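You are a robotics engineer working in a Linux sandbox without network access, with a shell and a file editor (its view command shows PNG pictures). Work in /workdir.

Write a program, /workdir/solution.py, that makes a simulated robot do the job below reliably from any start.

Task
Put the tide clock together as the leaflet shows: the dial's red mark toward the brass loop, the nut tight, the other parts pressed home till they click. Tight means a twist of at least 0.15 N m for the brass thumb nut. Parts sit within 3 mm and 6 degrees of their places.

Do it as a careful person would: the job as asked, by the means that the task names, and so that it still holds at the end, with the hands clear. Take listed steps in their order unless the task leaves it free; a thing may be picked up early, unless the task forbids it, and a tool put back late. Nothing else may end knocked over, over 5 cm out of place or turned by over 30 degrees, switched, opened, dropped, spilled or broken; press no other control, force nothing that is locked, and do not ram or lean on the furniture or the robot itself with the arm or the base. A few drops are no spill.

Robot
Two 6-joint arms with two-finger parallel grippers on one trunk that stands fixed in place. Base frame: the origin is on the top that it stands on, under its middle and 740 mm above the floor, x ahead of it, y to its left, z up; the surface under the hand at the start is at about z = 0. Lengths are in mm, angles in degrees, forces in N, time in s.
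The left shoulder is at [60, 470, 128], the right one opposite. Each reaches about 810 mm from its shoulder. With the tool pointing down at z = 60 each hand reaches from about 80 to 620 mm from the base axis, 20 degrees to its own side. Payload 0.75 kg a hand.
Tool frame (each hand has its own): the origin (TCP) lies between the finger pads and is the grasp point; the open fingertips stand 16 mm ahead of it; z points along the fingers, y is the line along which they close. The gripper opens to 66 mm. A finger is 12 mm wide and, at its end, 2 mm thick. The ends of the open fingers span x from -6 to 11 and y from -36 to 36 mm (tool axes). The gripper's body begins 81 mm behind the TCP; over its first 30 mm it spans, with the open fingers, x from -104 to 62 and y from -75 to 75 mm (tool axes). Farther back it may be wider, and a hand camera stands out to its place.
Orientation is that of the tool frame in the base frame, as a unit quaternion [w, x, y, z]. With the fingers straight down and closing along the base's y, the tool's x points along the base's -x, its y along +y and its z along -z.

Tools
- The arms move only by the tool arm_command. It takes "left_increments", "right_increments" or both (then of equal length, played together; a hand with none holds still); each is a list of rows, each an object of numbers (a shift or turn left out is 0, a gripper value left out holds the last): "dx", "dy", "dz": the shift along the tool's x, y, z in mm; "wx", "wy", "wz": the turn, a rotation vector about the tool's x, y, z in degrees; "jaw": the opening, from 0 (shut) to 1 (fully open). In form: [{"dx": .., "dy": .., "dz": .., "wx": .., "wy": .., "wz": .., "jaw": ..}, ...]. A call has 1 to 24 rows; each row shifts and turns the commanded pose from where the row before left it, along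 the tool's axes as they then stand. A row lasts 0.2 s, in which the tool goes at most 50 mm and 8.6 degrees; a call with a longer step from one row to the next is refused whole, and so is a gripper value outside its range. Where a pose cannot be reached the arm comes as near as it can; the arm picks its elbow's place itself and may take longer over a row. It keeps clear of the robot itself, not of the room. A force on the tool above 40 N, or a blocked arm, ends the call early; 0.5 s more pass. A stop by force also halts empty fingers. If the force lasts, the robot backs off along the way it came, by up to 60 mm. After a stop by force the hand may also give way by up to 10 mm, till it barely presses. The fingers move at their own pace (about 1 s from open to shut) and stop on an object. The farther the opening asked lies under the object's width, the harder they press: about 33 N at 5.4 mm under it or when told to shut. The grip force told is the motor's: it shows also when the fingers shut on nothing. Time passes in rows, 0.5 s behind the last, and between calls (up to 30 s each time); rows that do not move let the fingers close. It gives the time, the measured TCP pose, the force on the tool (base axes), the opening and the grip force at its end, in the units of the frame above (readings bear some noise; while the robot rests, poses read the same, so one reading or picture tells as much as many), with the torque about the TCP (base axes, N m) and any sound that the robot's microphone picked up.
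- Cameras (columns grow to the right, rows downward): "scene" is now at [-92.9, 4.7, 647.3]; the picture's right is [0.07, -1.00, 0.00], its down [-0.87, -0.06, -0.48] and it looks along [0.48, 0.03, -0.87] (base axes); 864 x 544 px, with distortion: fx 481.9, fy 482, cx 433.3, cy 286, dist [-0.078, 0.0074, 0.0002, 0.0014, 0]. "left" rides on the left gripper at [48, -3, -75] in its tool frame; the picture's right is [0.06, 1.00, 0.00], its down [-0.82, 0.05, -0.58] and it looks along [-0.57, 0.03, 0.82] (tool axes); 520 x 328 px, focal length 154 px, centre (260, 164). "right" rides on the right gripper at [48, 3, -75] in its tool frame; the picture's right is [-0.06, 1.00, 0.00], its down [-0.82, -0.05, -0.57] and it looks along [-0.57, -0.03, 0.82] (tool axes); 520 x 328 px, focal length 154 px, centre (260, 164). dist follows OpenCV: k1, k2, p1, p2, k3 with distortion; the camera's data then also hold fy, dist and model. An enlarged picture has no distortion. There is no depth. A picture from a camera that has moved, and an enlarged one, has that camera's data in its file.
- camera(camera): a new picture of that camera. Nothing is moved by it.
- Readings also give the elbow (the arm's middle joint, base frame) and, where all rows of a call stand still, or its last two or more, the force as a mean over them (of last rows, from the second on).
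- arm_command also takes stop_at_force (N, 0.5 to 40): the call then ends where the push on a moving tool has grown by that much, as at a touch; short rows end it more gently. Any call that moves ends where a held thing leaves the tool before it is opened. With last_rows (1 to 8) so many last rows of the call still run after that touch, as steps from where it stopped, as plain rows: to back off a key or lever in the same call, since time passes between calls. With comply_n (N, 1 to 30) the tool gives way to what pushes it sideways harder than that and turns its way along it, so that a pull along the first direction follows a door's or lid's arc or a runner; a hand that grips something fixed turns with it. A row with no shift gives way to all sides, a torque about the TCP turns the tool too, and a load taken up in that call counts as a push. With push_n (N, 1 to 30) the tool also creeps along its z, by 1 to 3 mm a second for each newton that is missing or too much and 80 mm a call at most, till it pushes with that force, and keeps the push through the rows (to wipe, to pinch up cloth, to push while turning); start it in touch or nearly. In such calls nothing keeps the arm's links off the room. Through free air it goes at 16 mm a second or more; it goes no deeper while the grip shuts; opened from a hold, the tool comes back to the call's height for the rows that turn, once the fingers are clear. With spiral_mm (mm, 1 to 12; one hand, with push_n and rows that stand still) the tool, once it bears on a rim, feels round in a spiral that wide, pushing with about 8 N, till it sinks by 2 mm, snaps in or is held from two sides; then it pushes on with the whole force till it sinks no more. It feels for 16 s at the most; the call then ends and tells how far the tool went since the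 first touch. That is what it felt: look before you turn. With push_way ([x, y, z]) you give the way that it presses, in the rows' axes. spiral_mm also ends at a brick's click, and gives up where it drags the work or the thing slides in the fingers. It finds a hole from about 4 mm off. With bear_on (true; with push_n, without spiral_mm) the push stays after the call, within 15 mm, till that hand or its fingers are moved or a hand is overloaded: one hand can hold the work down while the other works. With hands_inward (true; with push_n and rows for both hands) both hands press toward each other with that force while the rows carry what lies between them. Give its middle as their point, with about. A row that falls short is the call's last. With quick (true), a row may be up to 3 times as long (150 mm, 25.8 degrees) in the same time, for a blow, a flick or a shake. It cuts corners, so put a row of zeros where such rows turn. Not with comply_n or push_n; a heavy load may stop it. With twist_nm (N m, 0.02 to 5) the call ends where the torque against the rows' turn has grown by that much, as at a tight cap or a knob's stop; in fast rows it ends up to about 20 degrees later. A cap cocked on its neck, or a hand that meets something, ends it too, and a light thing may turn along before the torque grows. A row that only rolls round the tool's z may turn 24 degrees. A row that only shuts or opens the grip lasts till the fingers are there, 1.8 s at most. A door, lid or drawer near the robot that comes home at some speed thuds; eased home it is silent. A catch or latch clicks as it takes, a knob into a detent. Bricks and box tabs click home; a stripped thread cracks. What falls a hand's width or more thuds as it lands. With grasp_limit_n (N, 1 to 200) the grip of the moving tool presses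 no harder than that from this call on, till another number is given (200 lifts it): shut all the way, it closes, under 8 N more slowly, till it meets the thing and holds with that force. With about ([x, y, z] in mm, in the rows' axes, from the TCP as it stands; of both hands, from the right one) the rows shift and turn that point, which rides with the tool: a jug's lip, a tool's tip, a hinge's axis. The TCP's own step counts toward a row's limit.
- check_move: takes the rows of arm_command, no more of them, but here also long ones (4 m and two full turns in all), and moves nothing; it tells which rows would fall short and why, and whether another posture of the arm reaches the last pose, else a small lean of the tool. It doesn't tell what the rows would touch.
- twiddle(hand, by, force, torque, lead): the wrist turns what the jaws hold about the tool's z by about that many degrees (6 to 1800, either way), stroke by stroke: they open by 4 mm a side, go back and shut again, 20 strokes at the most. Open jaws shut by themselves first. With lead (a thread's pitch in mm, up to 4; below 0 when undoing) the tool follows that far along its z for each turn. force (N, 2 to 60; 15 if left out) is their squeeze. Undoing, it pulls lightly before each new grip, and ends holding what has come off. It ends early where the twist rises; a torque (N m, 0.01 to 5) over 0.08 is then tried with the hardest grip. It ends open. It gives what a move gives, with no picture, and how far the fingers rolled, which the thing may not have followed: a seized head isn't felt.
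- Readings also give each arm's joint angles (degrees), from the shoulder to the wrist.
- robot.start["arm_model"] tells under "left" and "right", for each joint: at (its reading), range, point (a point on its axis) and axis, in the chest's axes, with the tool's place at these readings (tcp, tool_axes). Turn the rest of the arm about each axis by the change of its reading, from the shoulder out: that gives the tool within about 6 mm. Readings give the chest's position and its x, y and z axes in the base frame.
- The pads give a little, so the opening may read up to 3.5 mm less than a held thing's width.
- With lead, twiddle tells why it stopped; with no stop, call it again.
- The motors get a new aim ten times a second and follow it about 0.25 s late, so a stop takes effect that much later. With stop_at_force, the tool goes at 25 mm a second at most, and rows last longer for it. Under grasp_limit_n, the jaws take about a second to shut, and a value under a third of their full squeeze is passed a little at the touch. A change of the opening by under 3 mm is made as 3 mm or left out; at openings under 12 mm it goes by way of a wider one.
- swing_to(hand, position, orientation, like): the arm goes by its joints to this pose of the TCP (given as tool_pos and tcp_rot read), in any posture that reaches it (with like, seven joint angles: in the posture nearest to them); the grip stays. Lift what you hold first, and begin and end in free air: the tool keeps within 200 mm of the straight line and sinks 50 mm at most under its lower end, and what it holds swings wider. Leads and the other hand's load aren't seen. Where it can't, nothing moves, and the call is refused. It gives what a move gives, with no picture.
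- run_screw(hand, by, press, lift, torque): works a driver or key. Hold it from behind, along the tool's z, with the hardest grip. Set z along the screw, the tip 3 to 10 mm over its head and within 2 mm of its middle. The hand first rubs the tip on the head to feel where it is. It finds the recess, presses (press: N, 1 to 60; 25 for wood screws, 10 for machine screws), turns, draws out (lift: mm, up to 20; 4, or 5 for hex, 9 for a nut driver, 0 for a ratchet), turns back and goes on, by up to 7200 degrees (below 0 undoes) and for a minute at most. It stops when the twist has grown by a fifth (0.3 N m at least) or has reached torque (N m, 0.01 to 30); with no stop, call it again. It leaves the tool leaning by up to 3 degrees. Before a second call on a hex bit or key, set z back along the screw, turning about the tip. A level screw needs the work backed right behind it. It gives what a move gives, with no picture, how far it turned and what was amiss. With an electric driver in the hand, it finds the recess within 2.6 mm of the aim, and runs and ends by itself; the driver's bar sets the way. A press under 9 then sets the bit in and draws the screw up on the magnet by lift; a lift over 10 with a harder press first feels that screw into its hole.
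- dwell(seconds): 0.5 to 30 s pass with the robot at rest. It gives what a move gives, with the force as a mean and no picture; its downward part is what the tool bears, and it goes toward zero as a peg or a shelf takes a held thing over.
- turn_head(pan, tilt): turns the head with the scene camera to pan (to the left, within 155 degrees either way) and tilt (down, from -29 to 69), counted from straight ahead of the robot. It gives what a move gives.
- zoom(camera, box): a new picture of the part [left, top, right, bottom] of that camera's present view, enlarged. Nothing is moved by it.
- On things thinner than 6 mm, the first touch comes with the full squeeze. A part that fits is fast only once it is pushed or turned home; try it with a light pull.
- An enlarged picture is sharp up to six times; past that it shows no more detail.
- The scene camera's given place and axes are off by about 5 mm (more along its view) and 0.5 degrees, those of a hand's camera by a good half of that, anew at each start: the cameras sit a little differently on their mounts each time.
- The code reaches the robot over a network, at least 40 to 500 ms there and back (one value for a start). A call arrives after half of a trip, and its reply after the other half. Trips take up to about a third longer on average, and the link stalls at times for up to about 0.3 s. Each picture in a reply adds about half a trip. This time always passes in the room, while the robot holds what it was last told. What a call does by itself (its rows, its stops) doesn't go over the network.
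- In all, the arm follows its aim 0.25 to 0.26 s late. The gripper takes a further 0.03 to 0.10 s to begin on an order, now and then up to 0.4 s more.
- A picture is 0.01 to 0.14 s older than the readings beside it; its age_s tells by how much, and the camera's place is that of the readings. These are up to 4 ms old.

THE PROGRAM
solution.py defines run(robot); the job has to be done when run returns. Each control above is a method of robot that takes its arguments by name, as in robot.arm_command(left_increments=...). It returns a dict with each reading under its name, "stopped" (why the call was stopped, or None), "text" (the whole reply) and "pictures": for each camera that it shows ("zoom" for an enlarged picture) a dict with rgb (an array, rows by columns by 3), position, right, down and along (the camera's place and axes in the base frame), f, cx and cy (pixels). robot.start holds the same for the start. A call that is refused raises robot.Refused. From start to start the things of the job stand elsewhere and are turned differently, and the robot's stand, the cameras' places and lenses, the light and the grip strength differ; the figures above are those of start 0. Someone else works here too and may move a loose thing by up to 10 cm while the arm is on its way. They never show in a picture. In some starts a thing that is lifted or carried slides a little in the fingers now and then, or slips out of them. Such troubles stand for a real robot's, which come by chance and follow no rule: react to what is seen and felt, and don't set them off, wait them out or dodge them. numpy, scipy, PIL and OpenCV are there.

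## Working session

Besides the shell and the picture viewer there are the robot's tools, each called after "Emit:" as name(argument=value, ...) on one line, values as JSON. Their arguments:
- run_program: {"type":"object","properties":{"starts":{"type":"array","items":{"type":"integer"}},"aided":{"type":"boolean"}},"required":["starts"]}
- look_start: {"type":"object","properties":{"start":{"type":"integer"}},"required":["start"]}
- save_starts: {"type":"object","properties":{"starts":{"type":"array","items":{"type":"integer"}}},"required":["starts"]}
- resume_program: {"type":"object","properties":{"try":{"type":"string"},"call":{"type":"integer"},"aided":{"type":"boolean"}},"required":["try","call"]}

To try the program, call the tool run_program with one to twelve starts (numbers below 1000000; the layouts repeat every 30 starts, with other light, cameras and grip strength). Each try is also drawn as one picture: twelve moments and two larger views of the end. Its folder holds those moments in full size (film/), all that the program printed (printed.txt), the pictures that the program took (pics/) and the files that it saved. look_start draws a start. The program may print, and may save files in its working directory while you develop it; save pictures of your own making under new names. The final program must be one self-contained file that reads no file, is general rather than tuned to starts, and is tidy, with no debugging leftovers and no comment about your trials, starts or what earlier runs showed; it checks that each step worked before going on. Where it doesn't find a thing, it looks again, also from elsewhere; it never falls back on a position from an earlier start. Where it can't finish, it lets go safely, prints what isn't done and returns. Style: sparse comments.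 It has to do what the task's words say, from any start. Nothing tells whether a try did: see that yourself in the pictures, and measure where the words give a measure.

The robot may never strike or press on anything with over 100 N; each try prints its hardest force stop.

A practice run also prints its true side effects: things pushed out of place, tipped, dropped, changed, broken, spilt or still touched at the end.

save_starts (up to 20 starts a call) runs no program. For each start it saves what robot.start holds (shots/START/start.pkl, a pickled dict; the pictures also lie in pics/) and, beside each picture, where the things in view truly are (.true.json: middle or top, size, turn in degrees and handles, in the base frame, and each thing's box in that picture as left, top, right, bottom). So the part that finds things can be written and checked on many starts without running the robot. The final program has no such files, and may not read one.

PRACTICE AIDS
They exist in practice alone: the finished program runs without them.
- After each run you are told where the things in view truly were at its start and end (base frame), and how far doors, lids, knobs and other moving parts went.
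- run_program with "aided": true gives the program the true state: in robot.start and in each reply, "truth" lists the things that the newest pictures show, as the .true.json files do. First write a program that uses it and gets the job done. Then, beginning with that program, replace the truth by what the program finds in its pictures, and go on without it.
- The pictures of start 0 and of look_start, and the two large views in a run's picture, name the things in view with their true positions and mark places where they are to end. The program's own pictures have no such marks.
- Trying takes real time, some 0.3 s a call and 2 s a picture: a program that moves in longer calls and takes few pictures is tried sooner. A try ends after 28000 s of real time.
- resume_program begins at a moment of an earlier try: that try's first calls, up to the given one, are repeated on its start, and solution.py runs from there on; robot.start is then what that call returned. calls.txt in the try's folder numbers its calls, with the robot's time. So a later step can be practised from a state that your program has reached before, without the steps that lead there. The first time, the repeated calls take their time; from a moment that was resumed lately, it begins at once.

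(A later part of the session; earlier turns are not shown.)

Emit:
run_program(starts=[30,32,33,38,41,42,44,45,46,47,48,49], aided=true)

```text
start 30: the program ran to its end; ended at 909 s after 659 calls; force stops 0; side effects: none; picture: runs/033_start30/film.png
truly, at the start (base frame, mm): tide clock case middle [371.0, 64.0, 21.0], turned -87.0 degrees; tide dial middle [378.0, 294.0, 6.0], turned -119.0 degrees; clock cell middle [201.0, 32.0, 7.0], turned 15.0 degrees; clock movement middle [200.0, 293.0, 23.0], turned 37.0 degrees; brass thumb nut middle [216.0, 166.0, 4.0], turned -1.0 degrees; red clock hand middle [118.0, -179.0, 6.0], turned -65.0 degrees; blue clock rim middle [376.0, -156.0, 9.0], turned -80.0 degrees; cell cradle middle [205.0, -65.0, 7.0], turned -90.0 degrees; leaflet middle [589.0, 70.0, 133.0], turned -90.0 degrees; green hopper middle [405.0, -325.0, 25.0], turned -90.0 degrees; white sleeve middle [310.0, -340.0, 11.0], turned -90.0 degrees; grounds tray middle [210.0, -359.0, 19.0], turned -180.0 degrees; cone burr middle [320.0, -420.0, 13.0], turned -90.0 degrees; ring burr middle [410.0, -420.0, 10.0], turned -90.0 degrees
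truly, at the end (base frame, mm): tide clock case middle [370.0, 68.0, 21.0], turned -86.0 degrees; tide dial middle [355.0, 68.0, 35.0], turned -86.0 degrees; clock cell middle [405.0, 71.0, 20.0], turned -86.0 degrees; clock movement middle [355.0, 67.0, 35.0], turned 4.0 degrees; brass thumb nut middle [355.0, 67.0, 45.0], turned 99.0 degrees; red clock hand middle [374.0, 69.0, 57.0], turned -86.0 degrees; blue clock rim middle [355.0, 67.0, 45.0], turned -88.0 degrees; grounds tray middle [210.0, -359.0, 19.0], turned -180.0 degrees; white sleeve middle [310.0, -340.0, 11.0], turned -90.0 degrees; cone burr middle [320.0, -420.0, 13.0], turned -90.0 degrees; green hopper middle [405.0, -325.0, 25.0], turned -90.0 degrees; ring burr middle [410.0, -420.0, 10.0], turned -90.0 degrees; cell cradle middle [205.0, -64.0, 7.0], turned -90.0 degrees; table mill box middle [370.0, -540.0, 95.0], turned -90.0 degrees
undone []

start 32: the program ran to its end; ended at 906 s after 750 calls; force stops 0; side effects: none; picture: runs/033_start32/film.png
truly, at the start (base frame, mm): tide clock case middle [382.0, 109.0, 21.0], turned 65.0 degrees; tide dial middle [505.0, 340.0, 6.0], turned -77.0 degrees; clock cell middle [180.0, 127.0, 7.0], turned -14.0 degrees; clock movement middle [181.0, -7.0, 23.0], turned 127.0 degrees; brass thumb nut middle [143.0, 243.0, 4.0], turned 0.0 degrees; red clock hand middle [171.0, -200.0, 6.0], turned -89.0 degrees; blue clock rim middle [396.0, -141.0, 9.0], turned -88.0 degrees; cell cradle middle [255.0, -115.0, 7.0], turned -90.0 degrees; leaflet middle [635.0, -15.0, 133.0], turned -90.0 degrees; green hopper middle [455.0, -375.0, 25.0], turned -90.0 degrees; white sleeve middle [360.0, -390.0, 11.0], turned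 -90.0 degrees; grounds tray middle [260.0, -409.0, 19.0], turned -180.0 degrees
truly, at the end (base frame, mm): tide clock case middle [383.0, 108.0, 21.0], turned 65.0 degrees; tide dial middle [396.0, 102.0, 35.0], turned 67.0 degrees; clock cell middle [350.0, 123.0, 21.0], turned 64.0 degrees; clock movement middle [396.0, 102.0, 35.0], turned 155.0 degrees; brass thumb nut middle [396.0, 102.0, 45.0], turned -129.0 degrees; red clock hand middle [379.0, 110.0, 57.0], turned 65.0 degrees; blue clock rim middle [396.0, 102.0, 45.0], turned -91.0 degrees; grounds tray middle [260.0, -409.0, 19.0], turned -180.0 degrees; white sleeve middle [360.0, -390.0, 11.0], turned -90.0 degrees; cell cradle middle [255.0, -115.0, 7.0], turned -90.0 degrees; green hopper middle [455.0, -375.0, 25.0], turned -90.0 degrees; ring burr middle [460.0, -470.0, 10.0], turned -90.0 degrees; table mill box middle [420.0, -590.0, 95.0], turned -90.0 degrees
undone []

start 33: the program ran to its end; ended at 2919 s after 1796 calls; force stops 0; side effects: none; picture: runs/033_start33/film.png
truly, at the start (base frame, mm): tide clock case middle [348.0, 89.0, 21.0], turned -81.0 degrees; tide dial middle [380.0, 390.0, 6.0], turned 22.0 degrees; clock cell middle [119.0, 189.0, 7.0], turned -149.0 degrees; clock movement middle [286.0, 242.0, 23.0], turned -140.0 degrees; brass thumb nut middle [99.0, -3.0, 4.0], turned -82.0 degrees; red clock hand middle [148.0, -189.0, 6.0], turned 86.0 degrees; blue clock rim middle [341.0, -163.0, 9.0], turned -84.0 degrees; cell cradle middle [205.0, -65.0, 7.0], turned -90.0 degrees; leaflet middle [589.0, 70.0, 133.0], turned -90.0 degrees; white sleeve middle [310.0, -340.0, 11.0], turned -90.0 degrees; green hopper middle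 [405.0, -325.0, 25.0], turned -90.0 degrees; grounds tray middle [210.0, -359.0, 19.0], turned -180.0 degrees; cone burr middle [320.0, -420.0, 13.0], turned -90.0 degrees; ring burr middle [410.0, -420.0, 10.0], turned -90.0 degrees
truly, at the end (base frame, mm): tide clock case middle [350.0, 89.0, 21.0], turned -81.0 degrees; tide dial middle [335.0, 87.0, 35.0], turned -81.0 degrees; clock cell middle [385.0, 95.0, 20.0], turned -80.0 degrees; brass thumb nut middle [335.0, 87.0, 45.0], turned -22.0 degrees; red clock hand middle [354.0, 90.0, 57.0], turned -82.0 degrees; blue clock rim middle [335.0, 87.0, 45.0], turned -65.0 degrees; grounds tray middle [210.0, -359.0, 19.0], turned -180.0 degrees; white sleeve middle [310.0, -340.0, 11.0], turned -90.0 degrees; cone burr middle [320.0, -420.0, 13.0], turned -90.0 degrees; green hopper middle [405.0, -325.0, 25.0], turned -90.0 degrees; cell cradle middle [207.0, -91.0, 7.0], turned -93.0 degrees; ring burr middle [410.0, -420.0, 10.0], turned -90.0 degrees; table mill box middle [370.0, -540.0, 95.0], turned -90.0 degrees
undone []

start 38: the program ran to its end; ended at 1492 s after 908 calls; force stops 0; side effects: none; picture: runs/033_start38/film.png
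truly, at the start (base frame, mm): tide clock case middle [335.0, 166.0, 21.0], turned -102.0 degrees; tide dial middle [386.0, 442.0, 6.0], turned -75.0 degrees; clock cell middle [150.0, 229.0, 7.0], turned -49.0 degrees; clock movement middle [230.0, 402.0, 23.0], turned -126.0 degrees; brass thumb nut middle [35.0, 288.0, 4.0], turned -162.0 degrees; red clock hand middle [100.0, 153.0, 6.0], turned -78.0 degrees; blue clock rim middle [335.0, -96.0, 9.0], turned -86.0 degrees; table mill box middle [370.0, -490.0, 95.0], turned -90.0 degrees; ring burr middle [410.0, -370.0, 10.0], turned -90.0 degrees; leaflet middle [589.0, -490.0, 133.0], turned -90.0 degrees; cone burr middle [320.0, -370.0, 13.0], turned -90.0 degrees; green hopper middle [405.0, -275.0, 25.0], turned -90.0 degrees; white sleeve middle [310.0, -290.0, 11.0], turned -90.0 degrees; black crank middle [330.0, -653.0, 11.0], turned -90.0 degrees; grounds tray middle [210.0, -309.0, 19.0], turned -180.0 degrees
truly, at the end (base frame, mm): tide clock case middle [336.0, 167.0, 21.0], turned -102.0 degrees; tide dial middle [322.0, 170.0, 35.0], turned -102.0 degrees; clock movement middle [322.0, 170.0, 35.0], turned -12.0 degrees; brass thumb nut middle [322.0, 170.0, 45.0], turned -7.0 degrees; red clock hand middle [340.0, 166.0, 57.0], turned -102.0 degrees; blue clock rim middle [322.0, 170.0, 45.0], turned -88.0 degrees; grounds tray middle [210.0, -309.0, 19.0], turned -180.0 degrees; white sleeve middle [310.0, -290.0, 11.0], turned -90.0 degrees; cone burr middle [320.0, -370.0, 13.0], turned -90.0 degrees; green hopper middle [405.0, -275.0, 25.0], turned -90.0 degrees; table mill box middle [370.0, -490.0, 95.0], turned -90.0 degrees; ring burr middle [410.0, -370.0, 10.0], turned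 -90.0 degrees; cell cradle middle [205.0, -15.0, 7.0], turned -90.0 degrees
undone []

start 41: the program ran to its end; ended at 963 s after 742 calls; force stops 0; side effects: none; picture: runs/033_start41/film.png
truly, at the start (base frame, mm): tide clock case middle [406.0, 24.0, 21.0], turned -87.0 degrees; tide dial middle [431.0, 212.0, 6.0], turned -95.0 degrees; clock cell middle [179.0, 33.0, 7.0], turned 171.0 degrees; clock movement middle [275.0, 302.0, 23.0], turned -132.0 degrees; brass thumb nut middle [165.0, 156.0, 4.0], turned 67.0 degrees; red clock hand middle [158.0, -192.0, 6.0], turned -58.0 degrees; blue clock rim middle [415.0, -202.0, 9.0], turned -83.0 degrees; cell cradle middle [255.0, -115.0, 7.0], turned -90.0 degrees; green hopper middle [455.0, -375.0, 25.0], turned -90.0 degrees; white sleeve middle [360.0, -390.0, 11.0], turned -90.0 degrees; leaflet middle [630.0, -13.0, 133.0], turned -91.0 degrees; grounds tray middle [260.0, -409.0, 19.0], turned -180.0 degrees; cone burr middle [370.0, -470.0, 13.0], turned -90.0 degrees; ring burr middle [460.0, -470.0, 10.0], turned -90.0 degrees
truly, at the end (base frame, mm): tide clock case middle [406.0, 23.0, 21.0], turned -86.0 degrees; tide dial middle [390.0, 23.0, 35.0], turned -86.0 degrees; clock movement middle [391.0, 22.0, 35.0], turned -176.0 degrees; brass thumb nut middle [391.0, 22.0, 45.0], turned 172.0 degrees; red clock hand middle [410.0, 23.0, 57.0], turned -86.0 degrees; blue clock rim middle [391.0, 22.0, 45.0], turned -86.0 degrees; grounds tray middle [260.0, -409.0, 19.0], turned -180.0 degrees; white sleeve middle [360.0, -390.0, 11.0], turned -90.0 degrees; cell cradle middle [255.0, -115.0, 7.0], turned -90.0 degrees; cone burr middle [370.0,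 -470.0, 13.0], turned -90.0 degrees; green hopper middle [455.0, -375.0, 25.0], turned -90.0 degrees; ring burr middle [460.0, -470.0, 10.0], turned -90.0 degrees; table mill box middle [420.0, -590.0, 95.0], turned -90.0 degrees
undone []

start 42: the program ran to its end; ended at 862 s after 713 calls; force stops 0; side effects: none; picture: runs/033_start42/film.png
truly, at the start (base frame, mm): tide clock case middle [390.0, 23.0, 21.0], turned -91.0 degrees; tide dial middle [440.0, 243.0, 6.0], turned 176.0 degrees; clock cell middle [108.0, -168.0, 7.0], turned -60.0 degrees; clock movement middle [142.0, 172.0, 23.0], turned 93.0 degrees; brass thumb nut middle [279.0, 269.0, 4.0], turned -31.0 degrees; red clock hand middle [148.0, -24.0, 6.0], turned -112.0 degrees; blue clock rim middle [399.0, -199.0, 9.0], turned -113.0 degrees; cell cradle middle [255.0, -115.0, 7.0], turned -90.0 degrees; white sleeve middle [360.0, -390.0, 11.0], turned -90.0 degrees; green hopper middle [455.0, -375.0, 25.0], turned -90.0 degrees; grounds tray middle [260.0, -409.0, 19.0], turned -180.0 degrees; leaflet middle [639.0, 20.0, 133.0], turned -90.0 degrees; cone burr middle [370.0, -470.0, 13.0], turned -90.0 degrees; ring burr middle [460.0, -470.0, 10.0], turned -90.0 degrees
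truly, at the end (base frame, mm): tide clock case middle [389.0, 25.0, 21.0], turned -92.0 degrees; tide dial middle [374.0, 25.0, 35.0], turned -92.0 degrees; brass thumb nut middle [374.0, 25.0, 45.0], turned 82.0 degrees; red clock hand middle [393.0, 25.0, 57.0], turned -92.0 degrees; blue clock rim middle [374.0, 25.0, 45.0], turned -124.0 degrees; grounds tray middle [260.0, -409.0, 19.0], turned -180.0 degrees; white sleeve middle [360.0, -390.0, 11.0], turned -90.0 degrees; cell cradle middle [255.0, -115.0, 7.0], turned -90.0 degrees; cone burr middle [370.0, -470.0, 13.0], turned -90.0 degrees; green hopper middle [455.0, -375.0, 25.0], turned -90.0 degrees; ring burr middle [460.0, -470.0, 10.0], turned -90.0 degrees; table mill box middle [420.0, -590.0, 95.0], turned -90.0 degrees
undone []

start 44: the program ran to its end; ended at 908 s after 746 calls; force stops 0; side effects: none; picture: runs/033_start44/film.png
truly, at the start (base frame, mm): tide clock case middle [408.0, 17.0, 21.0], turned -91.0 degrees; tide dial middle [348.0, 351.0, 6.0], turned 18.0 degrees; clock cell middle [314.0, 162.0, 7.0], turned 3.0 degrees; clock movement middle [234.0, -23.0, 23.0], turned -94.0 degrees; brass thumb nut middle [177.0, 352.0, 4.0], turned 6.0 degrees; red clock hand middle [149.0, -220.0, 6.0], turned 104.0 degrees; blue clock rim middle [415.0, -184.0, 9.0], turned -86.0 degrees; cell cradle middle [255.0, -115.0, 7.0], turned -90.0 degrees; leaflet middle [626.0, 34.0, 133.0], turned -91.0 degrees; white sleeve middle [360.0, -390.0, 11.0], turned -90.0 degrees
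truly, at the end (base frame, mm): tide clock case middle [406.0, 18.0, 21.0], turned -92.0 degrees; tide dial middle [392.0, 18.0, 35.0], turned -98.0 degrees; clock cell middle [442.0, 17.0, 21.0], turned -92.0 degrees; clock movement middle [391.0, 19.0, 35.0], turned 178.0 degrees; brass thumb nut middle [391.0, 19.0, 45.0], turned -137.0 degrees; red clock hand middle [410.0, 18.0, 57.0], turned -92.0 degrees; blue clock rim middle [391.0, 19.0, 45.0], turned -92.0 degrees; grounds tray middle [260.0, -409.0, 19.0], turned -180.0 degrees; white sleeve middle [360.0, -390.0, 11.0], turned -90.0 degrees; cell cradle middle [255.0, -115.0, 7.0], turned -90.0 degrees; cone burr middle [370.0, -470.0, 13.0], turned -90.0 degrees; green hopper middle [455.0, -375.0, 25.0], turned -90.0 degrees; ring burr middle [460.0, -470.0, 10.0], turned -90.0 degrees; table mill box middle [420.0, -590.0, 95.0], turned -90.0 degrees
undone ['dial']

start 45: the program ran to its end; ended at 6005 s after 6575 calls; force stops 0; side effects: none; picture: runs/033_start45/film.png
truly, at the start (base frame, mm): tide clock case middle [345.0, 91.0, 21.0], turned -94.0 degrees; tide dial middle [358.0, 368.0, 6.0], turned 135.0 degrees; clock cell middle [169.0, 19.0, 7.0], turned 108.0 degrees; clock movement middle [88.0, 313.0, 23.0], turned -86.0 degrees; brass thumb nut middle [134.0, 114.0, 4.0], turned -27.0 degrees; red clock hand middle [102.0, -54.0, 6.0], turned 40.0 degrees; blue clock rim middle [369.0, -135.0, 9.0], turned 10.0 degrees; cell cradle middle [205.0, -65.0, 7.0], turned -90.0 degrees; leaflet middle [589.0, 70.0, 133.0], turned -90.0 degrees; green hopper middle [405.0, -325.0, 25.0], turned -90.0 degrees; white sleeve middle [310.0, -340.0, 11.0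], turned -90.0 degrees; grounds tray middle [210.0, -359.0, 19.0], turned -180.0 degrees; cone burr middle [320.0, -420.0, 13.0], turned -90.0 degrees; ring burr middle [410.0, -420.0, 10.0], turned -90.0 degrees
truly, at the end (base frame, mm): tide clock case middle [323.0, 121.0, 21.0], turned -106.0 degrees; tide dial middle [310.0, 125.0, 35.0], turned 24.0 degrees; clock cell middle [358.0, 111.0, 20.0], turned -106.0 degrees; clock movement middle [309.0, 125.0, 35.0], turned -106.0 degrees; brass thumb nut middle [309.0, 126.0, 45.0], turned -114.0 degrees; red clock hand middle [102.0, -54.0, 6.0], turned 40.0 degrees; blue clock rim middle [369.0, -135.0, 9.0], turned 10.0 degrees; grounds tray middle [210.0, -359.0, 19.0], turned -180.0 degrees; white sleeve middle [310.0, -340.0, 11.0], turned -90.0 degrees; cone burr middle [320.0, -420.0, 13.0], turned -90.0 degrees; green hopper middle [405.0, -325.0, 25.0], turned -90.0 degrees; ring burr middle [410.0, -420.0, 10.0], turned -90.0 degrees; cell cradle middle [205.0, -65.0, 7.0], turned -90.0 degrees; table mill box middle [370.0, -540.0, 95.0], turned -90.0 degrees
undone ['dial', 'nut', 'hand', 'rim']

start 46: the program ran to its end; ended at 1196 s after 900 calls; force stops 0; side effects: none; picture: runs/033_start46/film.png
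truly, at the start (base frame, mm): tide clock case middle [400.0, 37.0, 21.0], turned 179.0 degrees; tide dial middle [313.0, 339.0, 6.0], turned -118.0 degrees; clock cell middle [116.0, -181.0, 7.0], turned 130.0 degrees; clock movement middle [244.0, 119.0, 23.0], turned 21.0 degrees; brass thumb nut middle [173.0, 185.0, 4.0], turned 58.0 degrees; red clock hand middle [183.0, 7.0, 6.0], turned 121.0 degrees; blue clock rim middle [383.0, -189.0, 9.0], turned -91.0 degrees; cell cradle middle [255.0, -115.0, 7.0], turned -90.0 degrees; leaflet middle [618.0, -15.0, 133.0], turned -88.0 degrees; white sleeve middle [360.0, -390.0, 11.0], turned -90.0 degrees; green hopper middle [455.0, -375.0, 25.0], turned -90.0 degrees; grounds tray middle [260.0, -409.0, 19.0], turned -180.0 degrees; cone burr middle [370.0, -470.0, 13.0], turned -90.0 degrees; ring burr middle [460.0, -470.0, 10.0], turned -90.0 degrees
truly, at the end (base frame, mm): tide clock case middle [396.0, 42.0, 21.0], turned -180.0 degrees; tide dial middle [397.0, 56.0, 35.0], turned -180.0 degrees; clock movement middle [396.0, 57.0, 35.0], turned -90.0 degrees; brass thumb nut middle [396.0, 57.0, 45.0], turned -177.0 degrees; red clock hand middle [396.0, 38.0, 57.0], turned -180.0 degrees; blue clock rim middle [396.0, 57.0, 45.0], turned -91.0 degrees; grounds tray middle [260.0, -409.0, 19.0], turned -180.0 degrees; white sleeve middle [360.0, -390.0, 11.0], turned -90.0 degrees; cell cradle middle [255.0, -115.0, 7.0], turned -90.0 degrees; cone burr middle [370.0, -470.0, 13.0], turned -90.0 degrees; green hopper middle [455.0, -375.0, 25.0], turned -90.0 degrees; ring burr middle [460.0, -470.0, 10.0], turned -90.0 degrees; table mill box middle [420.0, -590.0, 95.0], turned -90.0 degrees
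undone []

start 47: the program ran to its end; ended at 962 s after 790 calls; force stops 0; side effects: none; picture: runs/033_start47/film.png
truly, at the start (base frame, mm): tide clock case middle [406.0, 38.0, 21.0], turned -94.0 degrees; tide dial middle [430.0, 244.0, 6.0], turned -92.0 degrees; clock cell middle [183.0, -93.0, 7.0], turned -50.0 degrees; clock movement middle [267.0, 246.0, 23.0], turned 129.0 degrees; brass thumb nut middle [257.0, 95.0, 4.0], turned 66.0 degrees; red clock hand middle [180.0, -190.0, 6.0], turned 176.0 degrees; blue clock rim middle [403.0, -176.0, 9.0], turned 171.0 degrees; cell cradle middle [255.0, -115.0, 7.0], turned -90.0 degrees; green hopper middle [455.0, -375.0, 25.0], turned -90.0 degrees; white sleeve middle [360.0, -390.0, 11.0], turned -90.0 degrees; grounds tray middle [260.0, -409.0, 19.0], turned -180.0 degrees; cone burr middle [370.0, -470.0, 13.0], turned -90.0 degrees; ring burr middle [460.0, -470.0, 10.0], turned -90.0 degrees; leaflet middle [631.0, 10.0, 133.0], turned -88.0 degrees; table mill box middle [420.0, -590.0, 95.0], turned -90.0 degrees
truly, at the end (base frame, mm): tide clock case middle [403.0, 42.0, 21.0], turned -93.0 degrees; tide dial middle [389.0, 42.0, 35.0], turned -93.0 degrees; clock movement middle [388.0, 43.0, 35.0], turned -93.0 degrees; brass thumb nut middle [388.0, 43.0, 45.0], turned 178.0 degrees; red clock hand middle [407.0, 41.0, 57.0], turned -93.0 degrees; blue clock rim middle [388.0, 43.0, 45.0], turned 175.0 degrees; grounds tray middle [260.0, -409.0, 19.0], turned -180.0 degrees; white sleeve middle [360.0, -390.0, 11.0], turned -90.0 degrees; cell cradle middle [255.0, -115.0, 7.0], turned -90.0 degrees; cone burr middle [370.0, -470.0, 13.0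], turned -90.0 degrees; green hopper middle [455.0, -375.0, 25.0], turned -90.0 degrees; ring burr middle [460.0, -470.0, 10.0], turned -90.0 degrees; table mill box middle [420.0, -590.0, 95.0], turned -90.0 degrees
undone []

start 48: the program ran to its end; ended at 991 s after 752 calls; force stops 0; side effects: none; picture: runs/033_start48/film.png
truly, at the start (base frame, mm): tide clock case middle [368.0, 81.0, 21.0], turned -94.0 degrees; tide dial middle [420.0, 270.0, 6.0], turned -90.0 degrees; clock cell middle [197.0, -95.0, 7.0], turned 174.0 degrees; clock movement middle [192.0, 171.0, 23.0], turned -82.0 degrees; brass thumb nut middle [444.0, 386.0, 4.0], turned -18.0 degrees; red clock hand middle [137.0, 38.0, 6.0], turned 141.0 degrees; blue clock rim middle [394.0, -115.0, 9.0], turned -89.0 degrees; cell cradle middle [255.0, -65.0, 7.0], turned -90.0 degrees; green hopper middle [455.0, -325.0, 25.0], turned -90.0 degrees; leaflet middle [622.0, 92.0, 133.0], turned -93.0 degrees; white sleeve middle [360.0, -340.0, 11.0], turned -90.0 degrees; grounds tray middle [260.0, -359.0, 19.0], turned -180.0 degrees; cone burr middle [370.0, -420.0, 13.0], turned -90.0 degrees; ring burr middle [460.0, -420.0, 10.0], turned -90.0 degrees
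truly, at the end (base frame, mm): tide clock case middle [366.0, 84.0, 21.0], turned -94.0 degrees; tide dial middle [351.0, 85.0, 35.0], turned -94.0 degrees; brass thumb nut middle [352.0, 85.0, 45.0], turned 143.0 degrees; red clock hand middle [370.0, 84.0, 57.0], turned -94.0 degrees; blue clock rim middle [352.0, 85.0, 45.0], turned -103.0 degrees; grounds tray middle [260.0, -359.0, 19.0], turned -180.0 degrees; white sleeve middle [360.0, -340.0, 11.0], turned -90.0 degrees; cone burr middle [370.0, -420.0, 13.0], turned -90.0 degrees; green hopper middle [455.0, -325.0, 25.0], turned -90.0 degrees; cell cradle middle [255.0, -65.0, 7.0], turned -90.0 degrees; ring burr middle [460.0, -420.0, 10.0], turned -90.0 degrees; table mill box middle [420.0, -540.0, 95.0], turned -90.0 degrees
undone []

start 49: the program ran to its end; ended at 7440 s after 7993 calls; force stops 0; side effects: none; picture: runs/033_start49/film.png
truly, at the start (base frame, mm): tide clock case middle [413.0, 11.0, 21.0], turned -90.0 degrees; tide dial middle [334.0, 196.0, 6.0], turned -172.0 degrees; clock cell middle [220.0, -47.0, 7.0], turned -58.0 degrees; clock movement middle [252.0, 31.0, 23.0], turned 15.0 degrees; brass thumb nut middle [316.0, 345.0, 4.0], turned -49.0 degrees; red clock hand middle [106.0, -34.0, 6.0], turned 60.0 degrees; blue clock rim middle [416.0, -189.0, 9.0], turned -89.0 degrees; cell cradle middle [255.0, -115.0, 7.0], turned -90.0 degrees; leaflet middle [639.0, 20.0, 133.0], turned -90.0 degrees; green hopper middle [455.0, -375.0, 25.0], turned -90.0 degrees; white sleeve middle [360.0, -390.0, 11.0], turned -90.0 degrees; grounds tray middle [260.0, -409.0, 19.0], turned -180.0 degrees; cone burr middle [370.0, -470.0, 13.0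], turned -90.0 degrees
truly, at the end (base frame, mm): tide clock case middle [373.0, 60.0, 21.0], turned -108.0 degrees; tide dial middle [359.0, 64.0, 35.0], turned -109.0 degrees; clock cell middle [407.0, 49.0, 20.0], turned -108.0 degrees; clock movement middle [358.0, 64.0, 35.0], turned -107.0 degrees; brass thumb nut middle [358.0, 65.0, 45.0], turned 105.0 degrees; red clock hand middle [106.0, -34.0, 6.0], turned 60.0 degrees; blue clock rim middle [416.0, -189.0, 9.0], turned -89.0 degrees; grounds tray middle [260.0, -409.0, 19.0], turned -180.0 degrees; white sleeve middle [360.0, -390.0, 11.0], turned -90.0 degrees; cell cradle middle [255.0, -115.0, 7.0], turned -90.0 degrees; cone burr middle [370.0, -470.0, 13.0], turned -90.0 degrees; green hopper middle [455.0, -375.0, 25.0], turned -90.0 degrees; ring burr middle [460.0, -470.0, 10.0], turned -90.0 degrees; table mill box middle [420.0, -590.0, 95.0], turned -90.0 degrees
undone ['dial', 'nut', 'hand', 'rim']
```

```bash
cd /workdir && ls && wc -l src/*.py && cat s2.sh
```

```text
build.py
dbg.py
dev.py
devmore.py
devshapes.py
dim.pkl
dv.py
e1.py
e2.py
ed.py
fits0.pkl
fits1.pkl
fits2.pkl
h9.py
inj.py
kin.py
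lib0.py
mont.py
obs9.pkl
off.py
old
pics
plot.py
rep.py
runs
s.sh
s2.sh
shots
solution.py
src
start0
t1.py
t2.py
t3.py
t4.py
t5.py
t6.py
t7.py
tune.py
v
x.py
   77 src/a_geom.py
  102 src/b_shape.py
  126 src/c_parts.py
  163 src/d_view.py
   68 src/d_wmap.py
   83 src/e_belief.py
  251 src/f_arm.py
  199 src/g_eye.py
  241 src/h_bench.py
  458 src/i_job.py
 1768 total
#!/bin/bash
# very short summary
for d in "$@"; do echo "--- $d"; grep -E "^[a-zA-Z]|  DONE|>>|## (set_down|press|fasten|gauge)|plan .*cost" $d/log.txt | grep -v CHECKPOINT | cut -c1-150; echo "BAD looks: $(grep -c BAD $d/log.txt)"; done
```

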